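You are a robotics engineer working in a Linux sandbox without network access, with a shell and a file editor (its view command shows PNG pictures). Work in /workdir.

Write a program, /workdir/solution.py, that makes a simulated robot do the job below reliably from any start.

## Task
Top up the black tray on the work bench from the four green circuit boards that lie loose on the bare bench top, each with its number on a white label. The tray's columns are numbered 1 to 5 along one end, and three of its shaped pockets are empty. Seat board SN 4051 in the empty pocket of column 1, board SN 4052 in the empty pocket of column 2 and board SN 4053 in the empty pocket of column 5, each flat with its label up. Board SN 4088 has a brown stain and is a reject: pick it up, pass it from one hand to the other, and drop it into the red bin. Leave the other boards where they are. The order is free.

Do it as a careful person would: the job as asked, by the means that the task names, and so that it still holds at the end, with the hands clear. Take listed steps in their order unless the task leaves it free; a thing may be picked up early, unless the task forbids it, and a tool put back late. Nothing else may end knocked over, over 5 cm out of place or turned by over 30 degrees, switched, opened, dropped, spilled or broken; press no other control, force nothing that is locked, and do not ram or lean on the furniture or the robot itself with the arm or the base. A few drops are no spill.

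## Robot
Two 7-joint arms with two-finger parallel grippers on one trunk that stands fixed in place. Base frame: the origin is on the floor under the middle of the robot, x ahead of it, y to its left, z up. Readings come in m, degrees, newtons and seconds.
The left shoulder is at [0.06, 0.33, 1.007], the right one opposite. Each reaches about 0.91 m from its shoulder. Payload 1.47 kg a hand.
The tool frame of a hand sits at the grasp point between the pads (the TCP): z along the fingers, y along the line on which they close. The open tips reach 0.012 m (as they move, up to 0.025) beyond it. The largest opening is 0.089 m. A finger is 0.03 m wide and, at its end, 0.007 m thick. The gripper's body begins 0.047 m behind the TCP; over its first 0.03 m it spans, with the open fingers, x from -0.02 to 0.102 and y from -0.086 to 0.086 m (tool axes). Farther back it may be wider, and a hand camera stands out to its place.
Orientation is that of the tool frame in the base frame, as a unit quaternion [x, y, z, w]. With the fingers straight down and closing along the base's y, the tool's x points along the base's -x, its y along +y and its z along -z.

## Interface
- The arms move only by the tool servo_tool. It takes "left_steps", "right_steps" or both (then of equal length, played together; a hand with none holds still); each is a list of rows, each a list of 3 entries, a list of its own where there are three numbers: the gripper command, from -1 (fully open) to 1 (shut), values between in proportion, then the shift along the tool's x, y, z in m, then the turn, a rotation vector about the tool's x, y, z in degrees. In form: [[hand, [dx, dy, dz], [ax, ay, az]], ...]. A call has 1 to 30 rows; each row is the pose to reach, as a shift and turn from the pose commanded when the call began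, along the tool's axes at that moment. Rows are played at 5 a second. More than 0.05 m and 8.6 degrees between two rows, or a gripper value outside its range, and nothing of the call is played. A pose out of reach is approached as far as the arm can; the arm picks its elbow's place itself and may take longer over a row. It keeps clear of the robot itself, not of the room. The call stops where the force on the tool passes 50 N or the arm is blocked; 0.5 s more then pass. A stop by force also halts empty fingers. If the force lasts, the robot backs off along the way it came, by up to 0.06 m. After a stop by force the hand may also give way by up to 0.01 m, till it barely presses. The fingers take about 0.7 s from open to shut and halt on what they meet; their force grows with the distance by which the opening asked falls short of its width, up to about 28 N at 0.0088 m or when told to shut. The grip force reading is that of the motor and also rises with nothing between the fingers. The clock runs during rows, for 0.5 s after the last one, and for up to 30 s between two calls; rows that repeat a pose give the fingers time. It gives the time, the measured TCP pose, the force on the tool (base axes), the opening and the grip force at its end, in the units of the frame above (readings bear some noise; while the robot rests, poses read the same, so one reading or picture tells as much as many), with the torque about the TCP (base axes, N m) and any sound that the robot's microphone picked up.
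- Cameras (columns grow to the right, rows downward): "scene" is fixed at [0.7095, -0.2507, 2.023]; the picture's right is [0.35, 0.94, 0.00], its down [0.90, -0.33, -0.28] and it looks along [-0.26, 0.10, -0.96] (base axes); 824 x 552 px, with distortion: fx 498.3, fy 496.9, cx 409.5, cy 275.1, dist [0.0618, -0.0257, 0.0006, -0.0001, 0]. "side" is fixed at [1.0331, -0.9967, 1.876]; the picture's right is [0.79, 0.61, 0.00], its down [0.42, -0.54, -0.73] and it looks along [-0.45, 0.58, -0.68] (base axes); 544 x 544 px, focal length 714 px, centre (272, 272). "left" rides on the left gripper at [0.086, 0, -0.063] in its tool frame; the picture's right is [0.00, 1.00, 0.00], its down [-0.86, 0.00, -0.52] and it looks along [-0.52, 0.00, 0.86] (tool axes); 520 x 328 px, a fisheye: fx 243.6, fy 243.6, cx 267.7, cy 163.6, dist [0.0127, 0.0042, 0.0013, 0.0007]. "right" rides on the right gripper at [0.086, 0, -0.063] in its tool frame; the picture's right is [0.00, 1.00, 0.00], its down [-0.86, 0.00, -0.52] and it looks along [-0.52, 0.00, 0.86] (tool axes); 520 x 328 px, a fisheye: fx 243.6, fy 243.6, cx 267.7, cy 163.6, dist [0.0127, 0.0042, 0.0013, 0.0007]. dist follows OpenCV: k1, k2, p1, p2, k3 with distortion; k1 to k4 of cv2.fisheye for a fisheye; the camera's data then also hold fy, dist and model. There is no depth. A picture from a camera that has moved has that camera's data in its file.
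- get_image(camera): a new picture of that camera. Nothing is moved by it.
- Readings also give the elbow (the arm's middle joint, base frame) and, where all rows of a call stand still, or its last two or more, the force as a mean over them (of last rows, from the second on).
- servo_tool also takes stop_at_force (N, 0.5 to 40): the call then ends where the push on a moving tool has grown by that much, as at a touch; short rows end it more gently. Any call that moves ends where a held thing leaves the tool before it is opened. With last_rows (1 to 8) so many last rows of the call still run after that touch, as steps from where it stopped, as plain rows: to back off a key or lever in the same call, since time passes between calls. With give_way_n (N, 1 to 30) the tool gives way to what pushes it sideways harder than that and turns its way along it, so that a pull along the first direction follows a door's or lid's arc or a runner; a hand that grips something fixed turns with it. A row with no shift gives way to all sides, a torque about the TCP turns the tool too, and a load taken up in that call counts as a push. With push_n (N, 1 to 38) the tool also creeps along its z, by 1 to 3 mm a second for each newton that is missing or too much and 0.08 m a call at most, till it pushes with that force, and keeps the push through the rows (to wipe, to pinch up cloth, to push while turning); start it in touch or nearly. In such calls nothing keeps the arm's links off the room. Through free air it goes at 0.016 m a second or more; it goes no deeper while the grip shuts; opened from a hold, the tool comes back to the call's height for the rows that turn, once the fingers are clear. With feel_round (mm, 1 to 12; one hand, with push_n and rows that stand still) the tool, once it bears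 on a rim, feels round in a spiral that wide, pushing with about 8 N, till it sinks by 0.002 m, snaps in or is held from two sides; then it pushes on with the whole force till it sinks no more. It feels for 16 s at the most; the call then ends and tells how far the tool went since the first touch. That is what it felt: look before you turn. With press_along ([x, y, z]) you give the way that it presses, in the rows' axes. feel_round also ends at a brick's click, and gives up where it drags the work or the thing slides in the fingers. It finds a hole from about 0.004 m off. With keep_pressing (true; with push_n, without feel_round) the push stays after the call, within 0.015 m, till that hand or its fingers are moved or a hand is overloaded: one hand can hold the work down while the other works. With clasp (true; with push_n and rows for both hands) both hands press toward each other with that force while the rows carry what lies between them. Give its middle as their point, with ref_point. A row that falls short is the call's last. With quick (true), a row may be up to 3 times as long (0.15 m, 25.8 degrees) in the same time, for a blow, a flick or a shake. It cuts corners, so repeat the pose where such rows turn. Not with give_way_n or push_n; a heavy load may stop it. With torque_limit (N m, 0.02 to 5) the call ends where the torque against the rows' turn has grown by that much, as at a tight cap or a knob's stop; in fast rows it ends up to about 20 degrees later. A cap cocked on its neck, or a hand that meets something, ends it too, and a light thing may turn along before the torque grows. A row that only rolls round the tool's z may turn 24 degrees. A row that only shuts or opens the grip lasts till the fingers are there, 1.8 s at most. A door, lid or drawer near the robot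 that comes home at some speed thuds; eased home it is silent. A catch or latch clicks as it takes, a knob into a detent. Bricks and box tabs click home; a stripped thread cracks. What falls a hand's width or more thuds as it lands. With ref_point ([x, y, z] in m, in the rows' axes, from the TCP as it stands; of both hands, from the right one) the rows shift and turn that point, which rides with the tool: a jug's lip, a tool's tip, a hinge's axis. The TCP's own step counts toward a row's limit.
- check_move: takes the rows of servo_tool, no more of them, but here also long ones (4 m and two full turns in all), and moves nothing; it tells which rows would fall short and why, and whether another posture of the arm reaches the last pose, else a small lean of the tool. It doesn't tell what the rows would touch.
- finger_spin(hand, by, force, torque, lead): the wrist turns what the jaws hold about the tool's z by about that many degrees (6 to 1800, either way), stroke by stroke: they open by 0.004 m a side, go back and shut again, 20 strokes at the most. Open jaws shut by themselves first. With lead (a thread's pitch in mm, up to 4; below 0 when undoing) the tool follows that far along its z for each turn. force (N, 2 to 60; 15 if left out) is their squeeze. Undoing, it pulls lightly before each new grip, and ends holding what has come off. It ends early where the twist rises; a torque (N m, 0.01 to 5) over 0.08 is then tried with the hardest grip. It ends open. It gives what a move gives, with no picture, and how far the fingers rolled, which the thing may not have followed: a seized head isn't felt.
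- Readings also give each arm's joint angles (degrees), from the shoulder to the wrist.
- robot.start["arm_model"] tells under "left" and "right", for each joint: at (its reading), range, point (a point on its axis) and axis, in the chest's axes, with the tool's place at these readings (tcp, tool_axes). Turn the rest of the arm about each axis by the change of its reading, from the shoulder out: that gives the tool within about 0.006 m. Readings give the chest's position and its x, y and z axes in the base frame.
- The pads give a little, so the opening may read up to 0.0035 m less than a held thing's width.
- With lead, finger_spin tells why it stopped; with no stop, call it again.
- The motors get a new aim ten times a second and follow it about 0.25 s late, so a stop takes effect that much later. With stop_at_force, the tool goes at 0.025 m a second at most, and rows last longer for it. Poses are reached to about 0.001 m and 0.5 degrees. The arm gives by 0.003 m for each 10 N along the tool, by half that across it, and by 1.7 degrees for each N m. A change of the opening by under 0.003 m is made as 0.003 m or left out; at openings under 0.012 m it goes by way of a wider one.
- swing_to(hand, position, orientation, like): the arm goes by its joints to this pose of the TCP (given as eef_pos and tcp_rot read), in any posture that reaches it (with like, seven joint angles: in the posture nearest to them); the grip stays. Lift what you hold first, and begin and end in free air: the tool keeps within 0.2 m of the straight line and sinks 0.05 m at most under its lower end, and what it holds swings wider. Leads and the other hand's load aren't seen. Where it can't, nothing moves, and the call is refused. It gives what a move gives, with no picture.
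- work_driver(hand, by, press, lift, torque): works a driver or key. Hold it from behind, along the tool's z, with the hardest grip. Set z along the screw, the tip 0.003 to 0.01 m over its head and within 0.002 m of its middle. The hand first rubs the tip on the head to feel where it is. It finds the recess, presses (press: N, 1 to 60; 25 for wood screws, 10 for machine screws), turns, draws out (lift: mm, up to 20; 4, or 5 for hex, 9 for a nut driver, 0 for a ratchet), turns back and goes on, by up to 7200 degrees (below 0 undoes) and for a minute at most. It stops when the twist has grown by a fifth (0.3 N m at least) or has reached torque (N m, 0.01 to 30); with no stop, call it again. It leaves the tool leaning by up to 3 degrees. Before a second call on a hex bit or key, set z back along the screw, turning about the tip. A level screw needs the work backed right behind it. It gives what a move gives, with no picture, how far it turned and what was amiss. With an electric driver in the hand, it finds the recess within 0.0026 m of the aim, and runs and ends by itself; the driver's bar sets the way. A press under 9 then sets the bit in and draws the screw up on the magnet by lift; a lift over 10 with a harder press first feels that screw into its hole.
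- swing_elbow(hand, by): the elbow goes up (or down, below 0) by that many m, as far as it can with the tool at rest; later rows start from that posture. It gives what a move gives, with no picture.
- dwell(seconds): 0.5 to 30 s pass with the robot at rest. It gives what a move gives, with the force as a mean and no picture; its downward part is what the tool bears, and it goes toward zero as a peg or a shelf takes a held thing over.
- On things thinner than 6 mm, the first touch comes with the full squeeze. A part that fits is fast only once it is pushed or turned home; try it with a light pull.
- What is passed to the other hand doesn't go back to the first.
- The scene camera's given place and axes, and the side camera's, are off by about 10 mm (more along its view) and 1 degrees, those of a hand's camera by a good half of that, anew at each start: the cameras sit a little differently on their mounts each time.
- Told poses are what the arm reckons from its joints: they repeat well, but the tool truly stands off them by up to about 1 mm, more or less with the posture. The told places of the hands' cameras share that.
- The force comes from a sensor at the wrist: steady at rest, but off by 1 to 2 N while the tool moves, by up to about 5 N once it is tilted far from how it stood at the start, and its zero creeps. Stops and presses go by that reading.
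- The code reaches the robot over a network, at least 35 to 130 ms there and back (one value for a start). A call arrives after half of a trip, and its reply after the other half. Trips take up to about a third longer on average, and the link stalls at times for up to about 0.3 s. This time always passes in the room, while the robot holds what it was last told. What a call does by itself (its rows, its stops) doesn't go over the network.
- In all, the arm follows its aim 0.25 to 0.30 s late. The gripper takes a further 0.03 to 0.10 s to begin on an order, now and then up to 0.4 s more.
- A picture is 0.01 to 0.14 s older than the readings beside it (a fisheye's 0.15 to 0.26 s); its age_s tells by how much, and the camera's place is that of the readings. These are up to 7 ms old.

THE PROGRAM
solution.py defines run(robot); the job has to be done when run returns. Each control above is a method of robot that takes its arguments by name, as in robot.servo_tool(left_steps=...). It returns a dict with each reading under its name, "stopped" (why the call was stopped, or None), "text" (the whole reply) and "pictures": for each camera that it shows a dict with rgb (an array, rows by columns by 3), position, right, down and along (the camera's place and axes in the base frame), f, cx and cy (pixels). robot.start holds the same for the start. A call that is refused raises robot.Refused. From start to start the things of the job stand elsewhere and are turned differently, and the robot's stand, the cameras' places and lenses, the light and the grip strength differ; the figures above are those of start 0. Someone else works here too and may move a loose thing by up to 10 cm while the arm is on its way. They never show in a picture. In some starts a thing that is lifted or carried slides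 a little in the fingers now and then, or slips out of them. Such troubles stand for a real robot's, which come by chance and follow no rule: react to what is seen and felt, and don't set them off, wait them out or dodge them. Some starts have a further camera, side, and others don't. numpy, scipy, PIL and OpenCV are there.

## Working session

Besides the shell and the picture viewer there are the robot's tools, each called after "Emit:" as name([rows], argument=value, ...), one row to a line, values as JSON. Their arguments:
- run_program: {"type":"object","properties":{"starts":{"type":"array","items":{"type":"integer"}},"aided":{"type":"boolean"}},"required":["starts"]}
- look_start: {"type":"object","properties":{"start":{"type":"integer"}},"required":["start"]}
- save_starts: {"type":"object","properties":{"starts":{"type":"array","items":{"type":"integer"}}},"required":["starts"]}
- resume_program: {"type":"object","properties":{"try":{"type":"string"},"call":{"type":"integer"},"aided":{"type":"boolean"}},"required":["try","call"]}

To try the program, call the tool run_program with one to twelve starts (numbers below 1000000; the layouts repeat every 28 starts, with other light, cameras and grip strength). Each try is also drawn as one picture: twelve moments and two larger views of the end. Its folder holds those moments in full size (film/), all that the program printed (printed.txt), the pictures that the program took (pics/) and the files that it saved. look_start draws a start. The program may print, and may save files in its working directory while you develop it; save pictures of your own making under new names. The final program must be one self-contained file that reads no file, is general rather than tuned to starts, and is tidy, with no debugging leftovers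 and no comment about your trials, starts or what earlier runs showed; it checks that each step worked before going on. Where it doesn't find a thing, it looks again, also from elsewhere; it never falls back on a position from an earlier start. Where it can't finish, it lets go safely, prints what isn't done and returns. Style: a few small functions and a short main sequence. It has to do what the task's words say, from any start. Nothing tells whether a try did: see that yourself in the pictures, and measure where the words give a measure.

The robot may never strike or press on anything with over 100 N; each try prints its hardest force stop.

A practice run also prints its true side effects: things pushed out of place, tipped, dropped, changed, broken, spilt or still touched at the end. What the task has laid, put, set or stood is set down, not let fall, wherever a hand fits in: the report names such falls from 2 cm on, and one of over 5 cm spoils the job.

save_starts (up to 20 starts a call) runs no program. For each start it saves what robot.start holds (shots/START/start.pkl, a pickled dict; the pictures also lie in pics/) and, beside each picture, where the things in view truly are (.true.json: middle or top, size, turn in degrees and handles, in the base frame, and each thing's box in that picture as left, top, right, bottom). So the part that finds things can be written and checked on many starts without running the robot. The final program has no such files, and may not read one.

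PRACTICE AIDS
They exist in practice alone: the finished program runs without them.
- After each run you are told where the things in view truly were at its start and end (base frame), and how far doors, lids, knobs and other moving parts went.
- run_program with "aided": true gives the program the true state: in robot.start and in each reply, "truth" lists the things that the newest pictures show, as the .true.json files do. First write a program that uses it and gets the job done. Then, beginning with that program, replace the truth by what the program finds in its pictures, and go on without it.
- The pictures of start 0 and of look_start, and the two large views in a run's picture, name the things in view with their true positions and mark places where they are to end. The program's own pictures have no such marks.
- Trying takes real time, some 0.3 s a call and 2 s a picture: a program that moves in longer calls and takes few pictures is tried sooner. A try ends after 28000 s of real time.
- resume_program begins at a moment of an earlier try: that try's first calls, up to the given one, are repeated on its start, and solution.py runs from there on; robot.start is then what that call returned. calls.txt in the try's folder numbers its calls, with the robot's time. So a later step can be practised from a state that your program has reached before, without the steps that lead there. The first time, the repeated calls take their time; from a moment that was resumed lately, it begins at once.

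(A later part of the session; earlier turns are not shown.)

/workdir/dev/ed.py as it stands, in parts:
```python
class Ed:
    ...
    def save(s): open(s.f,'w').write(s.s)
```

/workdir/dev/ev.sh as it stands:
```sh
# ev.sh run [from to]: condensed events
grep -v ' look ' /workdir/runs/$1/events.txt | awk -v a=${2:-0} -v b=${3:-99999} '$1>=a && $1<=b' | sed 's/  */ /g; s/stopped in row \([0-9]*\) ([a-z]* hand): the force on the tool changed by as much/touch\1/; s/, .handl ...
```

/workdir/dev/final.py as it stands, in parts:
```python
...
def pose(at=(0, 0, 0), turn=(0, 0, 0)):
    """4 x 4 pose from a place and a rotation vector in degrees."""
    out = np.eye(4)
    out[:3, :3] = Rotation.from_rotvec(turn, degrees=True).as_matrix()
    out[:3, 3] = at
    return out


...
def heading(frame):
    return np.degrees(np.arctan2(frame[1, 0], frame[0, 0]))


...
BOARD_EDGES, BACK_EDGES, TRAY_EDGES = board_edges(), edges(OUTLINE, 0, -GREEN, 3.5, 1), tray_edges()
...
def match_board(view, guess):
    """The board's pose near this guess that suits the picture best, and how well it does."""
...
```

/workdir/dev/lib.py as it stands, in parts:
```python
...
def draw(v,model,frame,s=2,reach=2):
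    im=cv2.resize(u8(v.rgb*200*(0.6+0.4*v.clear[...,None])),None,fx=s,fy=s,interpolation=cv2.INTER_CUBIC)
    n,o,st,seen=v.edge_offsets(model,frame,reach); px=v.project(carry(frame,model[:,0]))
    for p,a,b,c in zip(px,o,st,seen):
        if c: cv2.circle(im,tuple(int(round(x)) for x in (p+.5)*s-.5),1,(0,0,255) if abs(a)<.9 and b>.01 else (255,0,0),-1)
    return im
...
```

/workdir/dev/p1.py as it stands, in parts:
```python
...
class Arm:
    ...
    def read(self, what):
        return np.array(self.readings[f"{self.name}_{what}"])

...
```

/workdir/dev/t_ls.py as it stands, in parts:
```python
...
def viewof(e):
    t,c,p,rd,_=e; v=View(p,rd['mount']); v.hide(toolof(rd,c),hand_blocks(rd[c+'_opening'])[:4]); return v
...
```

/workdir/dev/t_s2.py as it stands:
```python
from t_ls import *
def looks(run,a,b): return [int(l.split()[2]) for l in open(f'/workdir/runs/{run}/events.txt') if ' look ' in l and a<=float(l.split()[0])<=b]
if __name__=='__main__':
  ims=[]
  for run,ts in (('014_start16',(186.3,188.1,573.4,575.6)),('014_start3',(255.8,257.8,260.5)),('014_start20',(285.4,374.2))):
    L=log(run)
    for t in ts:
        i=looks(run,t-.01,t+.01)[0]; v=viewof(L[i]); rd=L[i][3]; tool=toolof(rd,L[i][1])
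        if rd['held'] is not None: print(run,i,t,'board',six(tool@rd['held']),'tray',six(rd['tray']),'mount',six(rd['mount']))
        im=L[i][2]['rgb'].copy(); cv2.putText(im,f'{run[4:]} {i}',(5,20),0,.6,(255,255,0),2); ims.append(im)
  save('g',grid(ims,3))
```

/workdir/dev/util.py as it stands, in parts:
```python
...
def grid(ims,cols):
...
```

Emit:
run_program(starts=[197,198,199,200,201,202,203,204,207,209,210,212])

```text
start 197: the program ran to its end; ended at 460 s after 253 calls; force stops 0; side effects: none; picture: runs/020_start197/film.png
truly, at the start (base frame, m): circuit board middle [0.404, 0.585, 0.887], turned -14.0 degrees; rework bin middle [0.443, -0.363, 0.91], turned 91.0 degrees; circuit board middle [0.585, 0.224, 0.887], turned -157.0 degrees; station tray pocket B1 top [0.631, 0.087, 0.911], turned -90.0 degrees; circuit board middle [0.615, 0.356, 0.887], turned -34.0 degrees; station tray pocket B2 top [0.631, 0.013, 0.911], turned -90.0 degrees; circuit board middle [0.74, -0.466, 0.887], turned -95.0 degrees; station tray pocket A5 top [0.519, -0.207, 0.911], turned -90.0 degrees; circuit board middle [0.519, 0.087, 0.918], turned -90.0 degrees; circuit board middle [0.519, -0.133, 0.918], turned -90.0 degrees; circuit board middle [0.519, 0.014, 0.918], turned -91.0 degrees; circuit board middle [0.519, -0.06, 0.918], turned -91.0 degrees; circuit board middle [0.631, -0.133, 0.918], turned -90.0 degrees; tester power switch middle [0.697, 0.26, 0.966], turned to 0.0 degrees (shut 0.0, open 90.0); circuit board middle [0.631, -0.207, 0.918], turned -89.0 degrees; circuit board middle [0.631, -0.061, 0.918], turned -90.0 degrees
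truly, at the end (base frame, m): circuit board middle [0.439, -0.383, 0.891], turned 14.0 degrees; rework bin middle [0.443, -0.364, 0.91], turned 90.0 degrees; circuit board middle [0.63, 0.088, 0.918], turned -90.0 degrees; station tray pocket B1 top [0.631, 0.087, 0.911], turned -90.0 degrees; circuit board middle [0.632, 0.012, 0.918], turned -90.0 degrees; station tray pocket B2 top [0.631, 0.013, 0.911], turned -90.0 degrees; circuit board middle [0.518, -0.207, 0.918], turned -90.0 degrees; station tray pocket A5 top [0.519, -0.207, 0.911], turned -90.0 degrees
truly, parts that move: tester power switch turns from 0 (shut) to 90 (open) degrees: 0 at the start, 0 to 0 on the way, 0 at the end; white near button slides from 0 (shut) to 4 (open) mm: -0 at the start, -0 to -0 on the way, -0 at the end; black far button slides from 0 (shut) to 4 (open) mm: -0 at the start, -0 to -0 on the way, -0 at the end; drive switch turns from 0 (shut) to 90 (open) degrees: 0 at the start, 0 to 0 on the way, 0 at the end; clamp switch turns from 0 (shut) to 90 (open) degrees: 0 at the start, 0 to 0 on the way, 0 at the end; red stop button slides from 0 (shut) to 7 (open) mm: 0 at the start, 0 to 0 on the way, 0 at the end; green start button slides from 0 (shut) to 4 (open) mm: -0 at the start, -0 to -0 on the way, -0 at the end; red air valve turns from 0 (shut) to 90 (open) degrees: 0 at the start, 0 to 0 on the way, 0 at the end
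done 4051 144
Setback: the board is not where it was expected
done 4053 242
done 4052 360
done 4088 455

start 198: the program ran to its end; ended at 373 s after 204 calls; force stops 0; side effects: none; picture: runs/020_start198/film.png
truly, at the start (base frame, m): circuit board middle [0.585, 0.378, 0.887], turned 35.0 degrees; rework bin middle [0.46, -0.395, 0.91], turned 180.0 degrees; circuit board middle [0.564, 0.246, 0.887], turned 156.0 degrees; station tray pocket B1 top [0.61, 0.052, 0.911], turned -90.0 degrees; circuit board middle [0.429, 0.388, 0.887], turned -29.0 degrees; station tray pocket B2 top [0.61, -0.022, 0.911], turned -90.0 degrees; circuit board middle [0.792, -0.492, 0.887], turned 144.0 degrees; station tray pocket A5 top [0.498, -0.242, 0.911], turned -90.0 degrees; circuit board middle [0.498, -0.168, 0.918], turned -90.0 degrees; circuit board middle [0.498, -0.095, 0.918], turned -91.0 degrees; circuit board middle [0.498, -0.021, 0.918], turned -91.0 degrees; circuit board middle [0.498, 0.052, 0.918], turned -90.0 degrees; circuit board middle [0.61, -0.168, 0.918], turned -90.0 degrees; circuit board middle [0.61, -0.096, 0.918], turned -90.0 degrees; circuit board middle [0.61, -0.242, 0.918], turned -89.0 degrees; station tray middle [0.66, -0.095, 0.917], turned -90.0 degrees
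truly, at the end (base frame, m): circuit board middle [0.433, -0.388, 0.891], turned -80.0 degrees; rework bin middle [0.459, -0.395, 0.91], turned 180.0 degrees; circuit board middle [0.61, 0.051, 0.918], turned -90.0 degrees; station tray pocket B1 top [0.61, 0.052, 0.911], turned -90.0 degrees; circuit board middle [0.61, -0.022, 0.918], turned -90.0 degrees; station tray pocket B2 top [0.61, -0.022, 0.911], turned -90.0 degrees; circuit board middle [0.497, -0.243, 0.918], turned -90.0 degrees; station tray pocket A5 top [0.498, -0.242, 0.911], turned -90.0 degrees
truly, parts that move: green start button slides from 0 (shut) to 4 (open) mm: -0 at the start, -0 to -0 on the way, -0 at the end; white near button slides from 0 (shut) to 4 (open) mm: -0 at the start, -0 to -0 on the way, -0 at the end; black far button slides from 0 (shut) to 4 (open) mm: -0 at the start, -0 to -0 on the way, -0 at the end; drive switch turns from 0 (shut) to 90 (open) degrees: 0 at the start, 0 to 0 on the way, 0 at the end; clamp switch turns from 0 (shut) to 90 (open) degrees: 0 at the start, 0 to 0 on the way, 0 at the end; red stop button slides from 0 (shut) to 7 (open) mm: 0 at the start, 0 to 0 on the way, 0 at the end; tester power switch turns from 0 (shut) to 90 (open) degrees: 0 at the start, 0 to 0 on the way, 0 at the end; red air valve turns from 0 (shut) to 90 (open) degrees: 0 at the start, 0 to 0 on the way, 0 at the end
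done 4051 109
done 4053 178
done 4088 284
done 4052 363

start 199: the program ran to its end; ended at 594 s after 322 calls; force stops 0; side effects: none; picture: runs/020_start199/film.png
truly, at the start (base frame, m): circuit board middle [0.486, 0.56, 0.887], turned 73.0 degrees; rework bin middle [0.46, -0.402, 0.91], turned -122.0 degrees; circuit board middle [0.577, 0.366, 0.887], turned 98.0 degrees; station tray pocket B1 top [0.61, 0.082, 0.911], turned -90.0 degrees; circuit board middle [0.586, 0.23, 0.887], turned -129.0 degrees; station tray pocket B2 top [0.61, 0.008, 0.911], turned -90.0 degrees; circuit board middle [0.669, -0.43, 0.887], turned 5.0 degrees; station tray pocket A5 top [0.498, -0.212, 0.911], turned -90.0 degrees; circuit board middle [0.498, -0.138, 0.918], turned -90.0 degrees; circuit board middle [0.498, -0.065, 0.918], turned -91.0 degrees; circuit board middle [0.498, 0.009, 0.918], turned -91.0 degrees; circuit board middle [0.498, 0.082, 0.918], turned -90.0 degrees; circuit board middle [0.61, -0.138, 0.918], turned -90.0 degrees; circuit board middle [0.61, -0.066, 0.918], turned -90.0 degrees; circuit board middle [0.61, -0.212, 0.918], turned -89.0 degrees; station tray middle [0.66, -0.065, 0.917], turned -90.0 degrees
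truly, at the end (base frame, m): circuit board middle [0.456, -0.419, 0.891], turned -12.0 degrees; rework bin middle [0.46, -0.403, 0.91], turned -122.0 degrees; circuit board middle [0.609, 0.083, 0.918], turned -90.0 degrees; station tray pocket B1 top [0.61, 0.082, 0.911], turned -90.0 degrees; circuit board middle [0.61, 0.008, 0.918], turned -90.0 degrees; station tray pocket B2 top [0.61, 0.008, 0.911], turned -90.0 degrees; circuit board middle [0.497, -0.212, 0.918], turned -90.0 degrees; station tray pocket A5 top [0.498, -0.212, 0.911], turned -90.0 degrees
truly, parts that move: green start button slides from 0 (shut) to 4 (open) mm: -0 at the start, -0 to -0 on the way, -0 at the end; white near button slides from 0 (shut) to 4 (open) mm: -0 at the start, -0 to -0 on the way, -0 at the end; drive switch turns from 0 (shut) to 90 (open) degrees: 0 at the start, 0 to 0 on the way, 0 at the end; black far button slides from 0 (shut) to 4 (open) mm: -0 at the start, -0 to -0 on the way, -0 at the end; clamp switch turns from 0 (shut) to 90 (open) degrees: 0 at the start, 0 to 0 on the way, 0 at the end; red stop button slides from 0 (shut) to 7 (open) mm: 0 at the start, 0 to 0 on the way, 0 at the end; tester power switch turns from 0 (shut) to 90 (open) degrees: 0 at the start, 0 to 0 on the way, 0 at the end; test probes slides from 0 (shut) to 3 (open) mm: -0 at the start, -0 to -0 on the way, -0 at the end
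Setback: the board slipped out of the left hand
Setback: the board is not where it was expected
done 4052 289
done 4053 355
Setback: the board slipped out of the left hand
done 4051 494
done 4088 589

start 200: the program ran to its end; ended at 342 s after 193 calls; force stops 0; side effects: none; picture: runs/020_start200/film.png
truly, at the start (base frame, m): circuit board middle [0.59, 0.502, 0.887], turned 115.0 degrees; rework bin middle [0.51, -0.407, 0.91], turned 180.0 degrees; circuit board middle [0.618, 0.39, 0.887], turned -75.0 degrees; station tray pocket B1 top [0.66, 0.04, 0.911], turned -90.0 degrees; circuit board middle [0.569, 0.179, 0.887], turned -52.0 degrees; station tray pocket B2 top [0.66, -0.034, 0.911], turned -90.0 degrees; circuit board middle [0.704, -0.391, 0.887], turned 24.0 degrees; station tray pocket A5 top [0.548, -0.254, 0.911], turned -90.0 degrees; circuit board middle [0.548, -0.18, 0.918], turned -90.0 degrees; circuit board middle [0.548, -0.107, 0.918], turned -91.0 degrees; circuit board middle [0.548, 0.04, 0.918], turned -90.0 degrees; circuit board middle [0.548, -0.033, 0.918], turned -91.0 degrees; circuit board middle [0.66, -0.18, 0.918], turned -90.0 degrees; circuit board middle [0.66, -0.254, 0.918], turned -89.0 degrees; circuit board middle [0.66, -0.108, 0.918], turned -90.0 degrees
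truly, at the end (base frame, m): circuit board middle [0.483, -0.402, 0.891], turned -80.0 degrees; rework bin middle [0.509, -0.407, 0.91], turned 180.0 degrees; circuit board middle [0.661, 0.04, 0.918], turned -90.0 degrees; station tray pocket B1 top [0.66, 0.04, 0.911], turned -90.0 degrees; circuit board middle [0.661, -0.034, 0.918], turned -90.0 degrees; station tray pocket B2 top [0.66, -0.034, 0.911], turned -90.0 degrees; circuit board middle [0.549, -0.254, 0.918], turned -90.0 degrees; station tray pocket A5 top [0.548, -0.254, 0.911], turned -90.0 degrees
truly, parts that move: green start button slides from 0 (shut) to 4 (open) mm: -0 at the start, -0 to -0 on the way, -0 at the end; black far button slides from 0 (shut) to 4 (open) mm: -0 at the start, -0 to -0 on the way, -0 at the end; white near button slides from 0 (shut) to 4 (open) mm: -0 at the start, -0 to -0 on the way, -0 at the end; red stop button slides from 0 (shut) to 7 (open) mm: 0 at the start, 0 to 0 on the way, 0 at the end; clamp switch turns from 0 (shut) to 90 (open) degrees: 0 at the start, 0 to 0 on the way, 0 at the end; drive switch turns from 0 (shut) to 90 (open) degrees: 0 at the start, 0 to 0 on the way, 0 at the end; tester power switch turns from 0 (shut) to 90 (open) degrees: 0 at the start, 0 to 0 on the way, 0 at the end; test probes slides from 0 (shut) to 3 (open) mm: -0 at the start, -0 to -0 on the way, -0 at the end
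done 4053 90
done 4052 168
done 4051 244
done 4088 338

start 201: the program ran to its end; ended at 475 s after 245 calls; force stops 0; side effects: none; picture: runs/020_start201/film.png
truly, at the start (base frame, m): circuit board middle [0.44, 0.235, 0.887], turned -170.0 degrees; rework bin middle [0.39, -0.448, 0.91], turned 14.0 degrees; circuit board middle [0.47, 0.356, 0.887], turned 84.0 degrees; station tray pocket B1 top [0.565, -0.003, 0.911], turned -89.0 degrees; circuit board middle [0.548, 0.167, 0.887], turned -49.0 degrees; station tray pocket B2 top [0.566, -0.077, 0.911], turned -89.0 degrees; circuit board middle [0.708, -0.459, 0.887], turned 35.0 degrees; station tray pocket A5 top [0.458, -0.299, 0.911], turned -89.0 degrees; circuit board middle [0.456, -0.224, 0.918], turned -89.0 degrees; circuit board middle [0.454, -0.151, 0.918], turned -90.0 degrees; circuit board middle [0.569, -0.296, 0.918], turned -89.0 degrees; circuit board middle [0.568, -0.223, 0.918], turned -89.0 degrees; circuit board middle [0.567, -0.15, 0.918], turned -89.0 degrees; circuit board middle [0.453, -0.078, 0.918], turned -90.0 degrees; circuit board middle [0.452, -0.004, 0.918], turned -89.0 degrees; station tray middle [0.617, -0.149, 0.917], turned -89.0 degrees
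truly, at the end (base frame, m): circuit board middle [0.361, -0.452, 0.891], turned -79.0 degrees; rework bin middle [0.39, -0.448, 0.91], turned 14.0 degrees; circuit board middle [0.564, -0.004, 0.918], turned -89.0 degrees; station tray pocket B1 top [0.565, -0.003, 0.911], turned -89.0 degrees; circuit board middle [0.568, -0.077, 0.918], turned -89.0 degrees; station tray pocket B2 top [0.566, -0.077, 0.911], turned -89.0 degrees; circuit board middle [0.458, -0.298, 0.918], turned -89.0 degrees; station tray pocket A5 top [0.458, -0.299, 0.911], turned -89.0 degrees; black far button middle [0.394, -0.63, 0.904], slid to -0.0 (shut 0.0, open 0.004); white near button middle [0.394, -0.58, 0.904], slid to -0.0 (shut 0.0, open 0.004); red stop button middle [0.405, -0.745, 0.918], slid to 0.0 (shut 0.0, open 0.007)
truly, parts that move: green start button slides from 0 (shut) to 4 (open) mm: -0 at the start, -0 to -0 on the way, -0 at the end; white near button slides from 0 (shut) to 4 (open) mm: -0 at the start, -0 to -0 on the way, -0 at the end; drive switch turns from 0 (shut) to 90 (open) degrees: 0 at the start, 0 to 0 on the way, 0 at the end; black far button slides from 0 (shut) to 4 (open) mm: -0 at the start, -0 to -0 on the way, -0 at the end; clamp switch turns from 0 (shut) to 90 (open) degrees: 0 at the start, 0 to 0 on the way, 0 at the end; red stop button slides from 0 (shut) to 7 (open) mm: 0 at the start, 0 to 0 on the way, 0 at the end; tester power switch turns from 0 (shut) to 90 (open) degrees: 0 at the start, 0 to 0 on the way, 0 at the end; test probes slides from 0 (shut) to 3 (open) mm: -0 at the start, -0 to -0 on the way, -0 at the end
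done 4053 92
done 4052 245
Setback: the board is not where it was expected
done 4088 387
done 4051 465

start 202: the program ran to its end; ended at 1504 s after 816 calls; force stops 0; side effects: cart board c3 tipped; cart board c3 was dropped, not set down; picture: runs/020_start202/film.png
truly, at the start (base frame, m): circuit board middle [0.44, 0.111, 0.887], turned 11.0 degrees; rework bin middle [0.46, -0.485, 0.91], turned 180.0 degrees; circuit board middle [0.536, 0.264, 0.887], turned -96.0 degrees; station tray pocket B1 top [0.61, -0.038, 0.911], turned -90.0 degrees; circuit board middle [0.584, 0.164, 0.887], turned 138.0 degrees; station tray pocket B2 top [0.61, -0.112, 0.911], turned -90.0 degrees; circuit board middle [0.685, -0.571, 0.887], turned 167.0 degrees; station tray pocket A5 top [0.498, -0.332, 0.911], turned -90.0 degrees; circuit board middle [0.498, -0.185, 0.918], turned -91.0 degrees; circuit board middle [0.498, -0.258, 0.918], turned -90.0 degrees; circuit board middle [0.498, -0.111, 0.918], turned -91.0 degrees; circuit board middle [0.498, -0.038, 0.918], turned -90.0 degrees; circuit board middle [0.61, -0.186, 0.918], turned -90.0 degrees; circuit board middle [0.61, -0.258, 0.918], turned -90.0 degrees; circuit board middle [0.61, -0.332, 0.918], turned -89.0 degrees
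truly, at the end (base frame, m): circuit board middle [0.431, -0.478, 0.891], turned -93.0 degrees; rework bin middle [0.46, -0.485, 0.91], turned 180.0 degrees; circuit board middle [0.61, -0.039, 0.918], turned -91.0 degrees; station tray pocket B1 top [0.61, -0.038, 0.911], turned -90.0 degrees; circuit board middle [0.61, -0.112, 0.918], turned -90.0 degrees; station tray pocket B2 top [0.61, -0.112, 0.911], turned -90.0 degrees; circuit board middle [0.765, -0.492, 0.885], turned -158.0 degrees; station tray pocket A5 top [0.498, -0.332, 0.911], turned -90.0 degrees
truly, parts that move: green start button slides from 0 (shut) to 4 (open) mm: -0 at the start, -0 to -0 on the way, -0 at the end; tester power switch turns from 0 (shut) to 90 (open) degrees: 0 at the start, 0 to 0 on the way, 0 at the end; white near button slides from 0 (shut) to 4 (open) mm: -0 at the start, -0 to -0 on the way, -0 at the end; black far button slides from 0 (shut) to 4 (open) mm: -0 at the start, -0 to -0 on the way, -0 at the end; red stop button slides from 0 (shut) to 7 (open) mm: 0 at the start, 0 to 0 on the way, 0 at the end; test probes slides from 0 (shut) to 3 (open) mm: -0 at the start, -0 to -0 on the way, -0 at the end; drive switch turns from 0 (shut) to 90 (open) degrees: 0 at the start, 0 to 0 on the way, 0 at the end; clamp switch turns from 0 (shut) to 90 (open) degrees: 0 at the start, 0 to 0 on the way, 0 at the end
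Setback: the board is not where it was expected
done 4052 158
Setback: the board slipped out of the right hand
Setback: the board is not where it was expected
Setback: the board is not where it was expected
Setback: the board is not where it was expected
Setback: the board is not where it was expected
Setback: the board is not where it was expected
Setback: the board is not where it was expected
Setback: the board is not where it was expected
Setback: the board is not where it was expected
Setback: the board is not where it was expected
Setback: the board slipped out of the left hand
done 4088 756
Setback: the board is not where it was expected
Setback: the board is not where it was expected
done 4051 917
Setback: the board is not where it was expected
Setback: the board is not where it was expected
Setback: the board is not where it was expected
Setback: the board is not where it was expected
Setback: the board is not where it was expected
Setback: the board is not where it was expected
Setback: the board is not where it was expected
Setback: the board is not where it was expected
Setback: the board is not where it was expected
Setback: the board is not where it was expected
Setback: the board is not where it was expected
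Setback: the board is not where it was expected
Setback: the board is not where it was expected
TIME {'4053'}

start 203: the program ran to its end; ended at 408 s after 229 calls; force stops 0; side effects: none; picture: runs/020_start203/film.png
truly, at the start (base frame, m): circuit board middle [0.475, 0.517, 0.887], turned -107.0 degrees; rework bin middle [0.458, -0.477, 0.91], turned -179.0 degrees; circuit board middle [0.561, 0.343, 0.887], turned -131.0 degrees; station tray pocket B1 top [0.61, 0.04, 0.914], turned -90.0 degrees; circuit board middle [0.559, 0.199, 0.887], turned 120.0 degrees; station tray pocket B2 top [0.61, -0.034, 0.913], turned -90.0 degrees; circuit board middle [0.757, -0.424, 0.887], turned -164.0 degrees; station tray pocket A5 top [0.498, -0.254, 0.911], turned -90.0 degrees; circuit board middle [0.498, -0.18, 0.919], turned -90.0 degrees; circuit board middle [0.498, -0.107, 0.919], turned -91.0 degrees; circuit board middle [0.498, -0.034, 0.92], turned -91.0 degrees; circuit board middle [0.498, 0.04, 0.92], turned -90.0 degrees; circuit board middle [0.61, -0.18, 0.919], turned -90.0 degrees; circuit board middle [0.61, -0.108, 0.919], turned -90.0 degrees; circuit board middle [0.61, -0.254, 0.918], turned -89.0 degrees; station tray middle [0.66, -0.108, 0.919], turned -90.0 degrees
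truly, at the end (base frame, m): circuit board middle [0.438, -0.472, 0.891], turned -98.0 degrees; rework bin middle [0.458, -0.477, 0.91], turned -179.0 degrees; circuit board middle [0.612, 0.039, 0.92], turned -90.0 degrees; station tray pocket B1 top [0.61, 0.04, 0.914], turned -90.0 degrees; circuit board middle [0.61, -0.033, 0.92], turned -89.0 degrees; station tray pocket B2 top [0.61, -0.034, 0.913], turned -90.0 degrees; circuit board middle [0.498, -0.255, 0.918], turned -90.0 degrees; station tray pocket A5 top [0.498, -0.254, 0.911], turned -90.0 degrees
truly, parts that move: green start button slides from 0 (shut) to 4 (open) mm: -0 at the start, -0 to -0 on the way, -0 at the end; white near button slides from 0 (shut) to 4 (open) mm: -0 at the start, -0 to -0 on the way, -0 at the end; drive switch turns from 0 (shut) to 90 (open) degrees: 0 at the start, 0 to 0 on the way, 0 at the end; black far button slides from 0 (shut) to 4 (open) mm: -0 at the start, -0 to -0 on the way, -0 at the end; clamp switch turns from 0 (shut) to 90 (open) degrees: 0 at the start, 0 to 0 on the way, 0 at the end; red stop button slides from 0 (shut) to 7 (open) mm: 0 at the start, 0 to 0 on the way, 0 at the end; tester power switch turns from 0 (shut) to 90 (open) degrees: 0 at the start, 0 to 0 on the way, 0 at the end; yellow read button slides from 0 (shut) to 4 (open) mm: -0 at the start, -0 to -0 on the way, -0 at the end
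done 4052 113
done 4053 167
Setback: the board is not where it was expected
done 4051 300
done 4088 404

start 204: the program ran to its end; ended at 394 s after 221 calls; force stops 0; side effects: none; picture: runs/020_start204/film.png
truly, at the start (base frame, m): circuit board middle [0.515, 0.425, 0.887], turned 65.0 degrees; rework bin middle [0.6, -0.464, 0.91], turned 6.0 degrees; circuit board middle [0.608, 0.133, 0.887], turned 82.0 degrees; station tray pocket B1 top [0.61, 0.005, 0.911], turned -90.0 degrees; circuit board middle [0.556, 0.279, 0.887], turned -35.0 degrees; station tray pocket B2 top [0.61, -0.069, 0.911], turned -90.0 degrees; circuit board middle [0.796, -0.421, 0.887], turned -121.0 degrees; station tray pocket A5 top [0.498, -0.289, 0.911], turned -90.0 degrees; circuit board middle [0.498, -0.215, 0.918], turned -90.0 degrees; circuit board middle [0.498, -0.142, 0.918], turned -91.0 degrees; circuit board middle [0.498, -0.068, 0.918], turned -91.0 degrees; circuit board middle [0.498, 0.005, 0.918], turned -90.0 degrees; circuit board middle [0.61, -0.215, 0.918], turned -90.0 degrees; circuit board middle [0.61, -0.289, 0.918], turned -89.0 degrees; circuit board middle [0.61, -0.143, 0.918], turned -90.0 degrees; station tray middle [0.66, -0.142, 0.917], turned -90.0 degrees
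truly, at the end (base frame, m): circuit board middle [0.576, -0.463, 0.891], turned -70.0 degrees; rework bin middle [0.599, -0.464, 0.91], turned 6.0 degrees; circuit board middle [0.609, 0.007, 0.918], turned -90.0 degrees; station tray pocket B1 top [0.61, 0.005, 0.911], turned -90.0 degrees; circuit board middle [0.611, -0.069, 0.918], turned -90.0 degrees; station tray pocket B2 top [0.61, -0.069, 0.911], turned -90.0 degrees; circuit board middle [0.497, -0.29, 0.918], turned -89.0 degrees; station tray pocket A5 top [0.498, -0.289, 0.911], turned -90.0 degrees
truly, parts that move: green start button slides from 0 (shut) to 4 (open) mm: -0 at the start, -0 to -0 on the way, -0 at the end; white near button slides from 0 (shut) to 4 (open) mm: -0 at the start, -0 to -0 on the way, -0 at the end; black far button slides from 0 (shut) to 4 (open) mm: -0 at the start, -0 to -0 on the way, -0 at the end; red stop button slides from 0 (shut) to 7 (open) mm: 0 at the start, 0 to 0 on the way, 0 at the end; drive switch turns from 0 (shut) to 90 (open) degrees: 0 at the start, 0 to 0 on the way, 0 at the end; clamp switch turns from 0 (shut) to 90 (open) degrees: 0 at the start, 0 to 0 on the way, 0 at the end; tester power switch turns from 0 (shut) to 90 (open) degrees: 0 at the start, 0 to 0 on the way, 0 at the end; test probes slides from 0 (shut) to 3 (open) mm: -0 at the start, -0 to -0 on the way, -0 at the end
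done 4051 122
done 4053 210
done 4052 290
done 4088 389

start 207: the program ran to its end; ended at 453 s after 239 calls; force stops 0; side effects: none; picture: runs/020_start207/film.png
truly, at the start (base frame, m): circuit board middle [0.468, 0.197, 0.887], turned -17.0 degrees; rework bin middle [0.627, -0.484, 0.91], turned -6.0 degrees; circuit board middle [0.653, 0.389, 0.887], turned -46.0 degrees; station tray pocket B1 top [0.66, 0.031, 0.911], turned -90.0 degrees; circuit board middle [0.645, 0.217, 0.887], turned 110.0 degrees; station tray pocket B2 top [0.66, -0.043, 0.911], turned -90.0 degrees; circuit board middle [0.792, -0.395, 0.887], turned 72.0 degrees; station tray pocket A5 top [0.548, -0.263, 0.911], turned -90.0 degrees; circuit board middle [0.548, -0.189, 0.918], turned -90.0 degrees; circuit board middle [0.548, -0.116, 0.918], turned -91.0 degrees; circuit board middle [0.548, -0.042, 0.918], turned -91.0 degrees; circuit board middle [0.548, 0.031, 0.918], turned -90.0 degrees; circuit board middle [0.66, -0.189, 0.918], turned -90.0 degrees; circuit board middle [0.66, -0.117, 0.918], turned -90.0 degrees; circuit board middle [0.66, -0.263, 0.918], turned -89.0 degrees
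truly, at the end (base frame, m): circuit board middle [0.602, -0.479, 0.891], turned -84.0 degrees; rework bin middle [0.626, -0.484, 0.91], turned -6.0 degrees; circuit board middle [0.659, 0.031, 0.918], turned -90.0 degrees; station tray pocket B1 top [0.66, 0.031, 0.911], turned -90.0 degrees; circuit board middle [0.66, -0.043, 0.918], turned -89.0 degrees; station tray pocket B2 top [0.66, -0.043, 0.911], turned -90.0 degrees; circuit board middle [0.548, -0.264, 0.918], turned -90.0 degrees; station tray pocket A5 top [0.548, -0.263, 0.911], turned -90.0 degrees
truly, parts that move: green start button slides from 0 (shut) to 4 (open) mm: -0 at the start, -0 to -0 on the way, -0 at the end; white near button slides from 0 (shut) to 4 (open) mm: -0 at the start, -0 to -0 on the way, -0 at the end; black far button slides from 0 (shut) to 4 (open) mm: -0 at the start, -0 to -0 on the way, -0 at the end; drive switch turns from 0 (shut) to 90 (open) degrees: 0 at the start, 0 to 0 on the way, 0 at the end; clamp switch turns from 0 (shut) to 90 (open) degrees: 0 at the start, 0 to 0 on the way, 0 at the end; tester power switch turns from 0 (shut) to 90 (open) degrees: 0 at the start, 0 to 0 on the way, 0 at the end; yellow read button slides from 0 (shut) to 4 (open) mm: -0 at the start, -0 to -0 on the way, -0 at the end; tester lid turns from 0 (shut) to 100 (open) degrees: 100 at the start, 100 to 100 on the way, 100 at the end
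done 4053 99
done 4088 197
done 4052 282
Setback: the board is not where it was expected
Setback: the board is not where it was expected
done 4051 443

start 209: the program ran to its end; ended at 330 s after 188 calls; force stops 0; side effects: none; picture: runs/020_start209/film.png
truly, at the start (base frame, m): circuit board middle [0.466, 0.476, 0.887], turned -171.0 degrees; rework bin middle [0.46, -0.269, 0.91], turned 180.0 degrees; circuit board middle [0.573, 0.454, 0.887], turned -85.0 degrees; station tray pocket B1 top [0.61, 0.178, 0.911], turned -90.0 degrees; circuit board middle [0.583, 0.333, 0.887], turned 116.0 degrees; station tray pocket B2 top [0.61, 0.104, 0.911], turned -90.0 degrees; circuit board middle [0.778, -0.409, 0.887], turned 95.0 degrees; station tray pocket A5 top [0.498, -0.116, 0.911], turned -90.0 degrees; circuit board middle [0.498, -0.042, 0.918], turned -90.0 degrees; circuit board middle [0.498, 0.031, 0.918], turned -91.0 degrees; circuit board middle [0.61, -0.116, 0.918], turned -89.0 degrees; circuit board middle [0.61, -0.042, 0.918], turned -90.0 degrees; circuit board middle [0.498, 0.105, 0.918], turned -91.0 degrees; white near button middle [0.444, -0.38, 0.904], slid to -0.0 (shut 0.0, open 0.004); circuit board middle [0.61, 0.03, 0.918], turned -90.0 degrees; green start button middle [0.695, 0.59, 0.961], slid to -0.0 (shut 0.0, open 0.004)
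truly, at the end (base frame, m): circuit board middle [0.434, -0.263, 0.891], turned -78.0 degrees; rework bin middle [0.459, -0.269, 0.91], turned 180.0 degrees; circuit board middle [0.61, 0.178, 0.918], turned -90.0 degrees; station tray pocket B1 top [0.61, 0.178, 0.911], turned -90.0 degrees; circuit board middle [0.609, 0.106, 0.918], turned -90.0 degrees; station tray pocket B2 top [0.61, 0.104, 0.911], turned -90.0 degrees; circuit board middle [0.498, -0.116, 0.918], turned -90.0 degrees; station tray pocket A5 top [0.498, -0.116, 0.911], turned -90.0 degrees
truly, parts that move: white near button slides from 0 (shut) to 4 (open) mm: -0 at the start, -0 to -0 on the way, -0 at the end; green start button slides from 0 (shut) to 4 (open) mm: -0 at the start, -0 to -0 on the way, -0 at the end; drive switch turns from 0 (shut) to 90 (open) degrees: 0 at the start, 0 to 0 on the way, 0 at the end; black far button slides from 0 (shut) to 4 (open) mm: -0 at the start, -0 to -0 on the way, -0 at the end; red stop button slides from 0 (shut) to 7 (open) mm: 0 at the start, 0 to 0 on the way, 0 at the end; clamp switch turns from 0 (shut) to 90 (open) degrees: 0 at the start, 0 to 0 on the way, 0 at the end; red air valve turns from 0 (shut) to 90 (open) degrees: 0 at the start, 0 to 0 on the way, 0 at the end; tester power switch turns from 0 (shut) to 90 (open) degrees: 0 at the start, 0 to 0 on the way, 0 at the end
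done 4052 95
done 4051 148
done 4053 216
done 4088 324

start 210: the program ran to its end; ended at 338 s after 190 calls; force stops 0; side effects: none; picture: runs/020_start210/film.png
truly, at the start (base frame, m): circuit board middle [0.438, 0.568, 0.887], turned 61.0 degrees; rework bin middle [0.549, -0.455, 0.91], turned 170.0 degrees; circuit board middle [0.588, 0.33, 0.887], turned 7.0 degrees; station tray pocket B1 top [0.61, 0.095, 0.914], turned -90.0 degrees; circuit board middle [0.481, 0.248, 0.887], turned 167.0 degrees; station tray pocket B2 top [0.61, 0.021, 0.913], turned -90.0 degrees; circuit board middle [0.759, -0.469, 0.887], turned 50.0 degrees; station tray pocket A5 top [0.498, -0.199, 0.911], turned -90.0 degrees; circuit board middle [0.498, 0.096, 0.92], turned -90.0 degrees; circuit board middle [0.498, 0.023, 0.92], turned -91.0 degrees; circuit board middle [0.498, -0.124, 0.919], turned -90.0 degrees; circuit board middle [0.498, -0.051, 0.919], turned -91.0 degrees; tester power switch middle [0.697, 0.21, 0.966], turned to 0.0 degrees (shut 0.0, open 90.0)
truly, at the end (base frame, m): circuit board middle [0.521, -0.448, 0.891], turned -102.0 degrees; rework bin middle [0.549, -0.455, 0.91], turned 170.0 degrees; circuit board middle [0.609, 0.095, 0.92], turned -90.0 degrees; station tray pocket B1 top [0.61, 0.095, 0.914], turned -90.0 degrees; circuit board middle [0.611, 0.021, 0.92], turned -90.0 degrees; station tray pocket B2 top [0.61, 0.021, 0.913], turned -90.0 degrees; circuit board middle [0.497, -0.199, 0.918], turned -90.0 degrees; station tray pocket A5 top [0.498, -0.199, 0.911], turned -90.0 degrees
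truly, parts that move: tester power switch turns from 0 (shut) to 90 (open) degrees: 0 at the start, 0 to 0 on the way, 0 at the end; green start button slides from 0 (shut) to 4 (open) mm: -0 at the start, -0 to -0 on the way, -0 at the end; white near button slides from 0 (shut) to 4 (open) mm: -0 at the start, -0 to -0 on the way, -0 at the end; drive switch turns from 0 (shut) to 90 (open) degrees: 0 at the start, 0 to 0 on the way, 0 at the end; black far button slides from 0 (shut) to 4 (open) mm: -0 at the start, -0 to -0 on the way, -0 at the end; clamp switch turns from 0 (shut) to 90 (open) degrees: 0 at the start, 0 to 0 on the way, 0 at the end; red stop button slides from 0 (shut) to 7 (open) mm: 0 at the start, 0 to 0 on the way, 0 at the end; test probes slides from 0 (shut) to 3 (open) mm: -0 at the start, -0 to -0 on the way, -0 at the end
done 4052 114
done 4051 169
done 4053 239
done 4088 332

start 212: the program ran to its end; ended at 353 s after 199 calls; force stops 0; side effects: none; picture: runs/020_start212/film.png
truly, at the start (base frame, m): circuit board middle [0.527, 0.404, 0.887], turned 94.0 degrees; rework bin middle [0.534, -0.449, 0.91], turned 166.0 degrees; circuit board middle [0.533, 0.244, 0.887], turned 36.0 degrees; station tray pocket B1 top [0.61, 0.009, 0.911], turned -90.0 degrees; circuit board middle [0.471, 0.132, 0.887], turned 94.0 degrees; station tray pocket B2 top [0.61, -0.065, 0.911], turned -90.0 degrees; circuit board middle [0.661, -0.668, 0.887], turned -57.0 degrees; station tray pocket A5 top [0.498, -0.285, 0.911], turned -90.0 degrees; circuit board middle [0.498, 0.009, 0.918], turned -90.0 degrees; circuit board middle [0.498, -0.064, 0.918], turned -91.0 degrees; circuit board middle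 [0.498, -0.211, 0.918], turned -90.0 degrees; circuit board middle [0.498, -0.138, 0.918], turned -91.0 degrees; tester power switch middle [0.697, 0.21, 0.966], turned to 0.0 degrees (shut 0.0, open 90.0); circuit board middle [0.61, -0.139, 0.918], turned -90.0 degrees; circuit board middle [0.61, -0.211, 0.918], turned -90.0 degrees; circuit board middle [0.61, -0.285, 0.918], turned -89.0 degrees
truly, at the end (base frame, m): circuit board middle [0.509, -0.439, 0.891], turned -96.0 degrees; rework bin middle [0.533, -0.449, 0.91], turned 166.0 degrees; circuit board middle [0.61, 0.008, 0.918], turned -90.0 degrees; station tray pocket B1 top [0.61, 0.009, 0.911], turned -90.0 degrees; circuit board middle [0.609, -0.063, 0.918], turned -90.0 degrees; station tray pocket B2 top [0.61, -0.065, 0.911], turned -90.0 degrees; circuit board middle [0.499, -0.284, 0.918], turned -90.0 degrees; station tray pocket A5 top [0.498, -0.285, 0.911], turned -90.0 degrees
truly, parts that move: tester power switch turns from 0 (shut) to 90 (open) degrees: 0 at the start, 0 to 0 on the way, 0 at the end; green start button slides from 0 (shut) to 4 (open) mm: -0 at the start, -0 to -0 on the way, -0 at the end; white near button slides from 0 (shut) to 4 (open) mm: -0 at the start, -0 to -0 on the way, -0 at the end; black far button slides from 0 (shut) to 4 (open) mm: -0 at the start, -0 to -0 on the way, -0 at the end; red stop button slides from 0 (shut) to 7 (open) mm: 0 at the start, 0 to 0 on the way, 0 at the end; drive switch turns from 0 (shut) to 90 (open) degrees: 0 at the start, 0 to 0 on the way, 0 at the end; clamp switch turns from 0 (shut) to 90 (open) degrees: 0 at the start, 0 to 0 on the way, 0 at the end; red air valve turns from 0 (shut) to 90 (open) degrees: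 0 at the start, 0 to 0 on the way, 0 at the end
done 4052 115
done 4051 193
done 4053 256
done 4088 348
```

```bash
cd /workdir
sh dev/ev.sh 020_start202 160 420 | cut -c1-170 | grep -v 'align\|hold change\|opening\|survey' | head -24; sh dev/ev.sh 020_start207 282 400 | cut -c1-170 | grep -v 'align\|hold change\|opening\|survey' | head -14; cd dev; cat > t_x.py <<'E'
from t_s2 import *
ims=[]; run='020_start202'; L=log(run); E=open(f'/workdir/runs/{run}/events.txt').read().split('\n')
ts=[float(l.split()[0]) for l in E if 'TROUBLE the board is not' in l][1:4]
for t in ts:
  for i in looks(run,t-32,t+.01)[-2:]:
    v=viewof(L[i]); best=max((match_board(v,pose((.765,-.492,.891),(0,0,y))@pose(turn=(180,0,0))) for y in (112,-68,-112,68)),key=lambda f:f[1]); print(i,L[i][0],six(best[0]),heading(best[0]),best[1])
    ims.append(draw(v,BACK_EDGES,best[0],1))
save('g',grid(ims,2))
E
python t_x.py
```

```text
 164.8 loose [ 681. -568. 910.] [ 686.5 -569.5 883. -0.3 1.9 76.7]
 176.9 read [0.46 0.34 0. 1.84]
 176.9 IDENT 4053 [ 684.2 -570.9 879.9 -0.1 -0.9 76.4]
 176.9 PICK right [ 684.2 -570.9 879.9 -0.1 -0.9 76.4] 180/40 5.4 goal [168. 147. 8. 0. -0. -0.]
 196.9 TROUBLE the board slipped out of the right hand ['travel', 'convey', 'seat']
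 196.9 STOP right ['travel', 'convey', 'seat'] stopped in row 10 (right hand): the held thing left the tool; the comm [-0.4 0. -0.4] [ 0.6955 -0.386 1.0212] []
 222.4 loose [ 667. -365. 912.] [ 763.3 -484.8 892.6 -149.1 100.7 0. ]
 222.4 SLIDE [ 763.3 -484.8 892.6 -149.1 100.7 0. ] [ 763.3 -529.8 892.6 172.6 -51.2 -0. ]
 234.4 TROUBLE the board is not where it was expected ['fit_board', 'hover', 'slide', 'make_room']
 266.0 loose [ 773. -506. 912.] [ 765.5 -489.4 892.8 -148.9 101. 0.1]
 266.0 SLIDE [ 765.5 -489.4 892.8 -148.9 101. 0.1] [ 765.5 -534.4 892.7 172.4 -51.6 -0. ]
 276.7 TROUBLE the board is not where it was expected ['fit_board', 'hover', 'slide', 'make_room']
 306.1 loose [ 768. -466. 911.] [ 765.3 -488.8 892.1 -148.9 101. 0.2]
 306.1 SLIDE [ 765.3 -488.8 892.1 -148.9 101. 0.2] [ 765.3 -533.8 892.2 172.4 -51.6 -0. ]
 319.4 TROUBLE the board is not where it was expected ['fit_board', 'hover', 'slide', 'make_room']
 349.8 loose [ 764. -468. 910.] [ 765.1 -490.1 891.4 -149.1 100.8 0. ]
 349.8 SLIDE [ 765.1 -490.1 891.4 -149.1 100.8 0. ] [ 765.1 -535.1 891.4 172.5 -51.3 -0. ]
 361.3 TROUBLE the board is not where it was expected ['fit_board', 'hover', 'slide', 'make_room']
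 388.2 loose [ 765. -471. 911.] [ 765. -489.3 891.5 -149.2 100.5 0. ]
 388.2 SLIDE [ 765. -489.3 891.5 -149.2 100.5 0. ] [ 765. -534.3 891.7 172.6 -51. -0. ]
 398.8 TROUBLE the board is not where it was expected ['fit_board', 'hover', 'slide', 'make_room']
 282.1 read [0.44 0. 0.25 1.45]
 282.1 SEATED 4052 [ 1.7 0.2 -0.2 -0.1 -1.7 0.3]
 282.1 DONE 4052
 299.9 loose [652. 392. 912.] [ 655.2 389.7 881.1 1.2 -0.6 -136.6]
 309.9 TROUBLE the board is not where it was expected ['fit_board', 'identify']
 335.2 loose [ 579. -482. 911.] [ 658.9 -234.8 908.8 29.1 -54.4 -165.2]
 347.1 TROUBLE the board is not where it was expected ['fit_board', 'identify']
 378.9 loose [ 578. -482. 910.] [ 601.8 -479.4 884.3 -2. 0.8 -174.1]
 392.5 loose [658. 451. 910.] [ 665.3 449.3 887.2 4. -2.4 -138.5]
21 look_at [ 763.9 -486.2  890.9 -148.2  102.1    0.1] -69.094743517618 0.6085882352941177
22 hover [ 765.5 -490.   891.  -149.6   99.9    0. ] -67.50391014459451 0.264
25 look_at [ 765.6 -489.3  891.3 -148.9  101.    -0. ] -68.31276226193616 0.85
26 hover [ 765.2 -490.5  891.  -149.5  100.     0. ] -67.56643678642257 0.1783692307692308
29 look_at [ 765.6 -489.1  890.9 -148.7  101.2    0.1] -68.4599748329407 0.85
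30 hover [ 765.3 -491.3  890.9 -149.1  100.8    0.1] -68.1207638005002 0.34120000000000006
```

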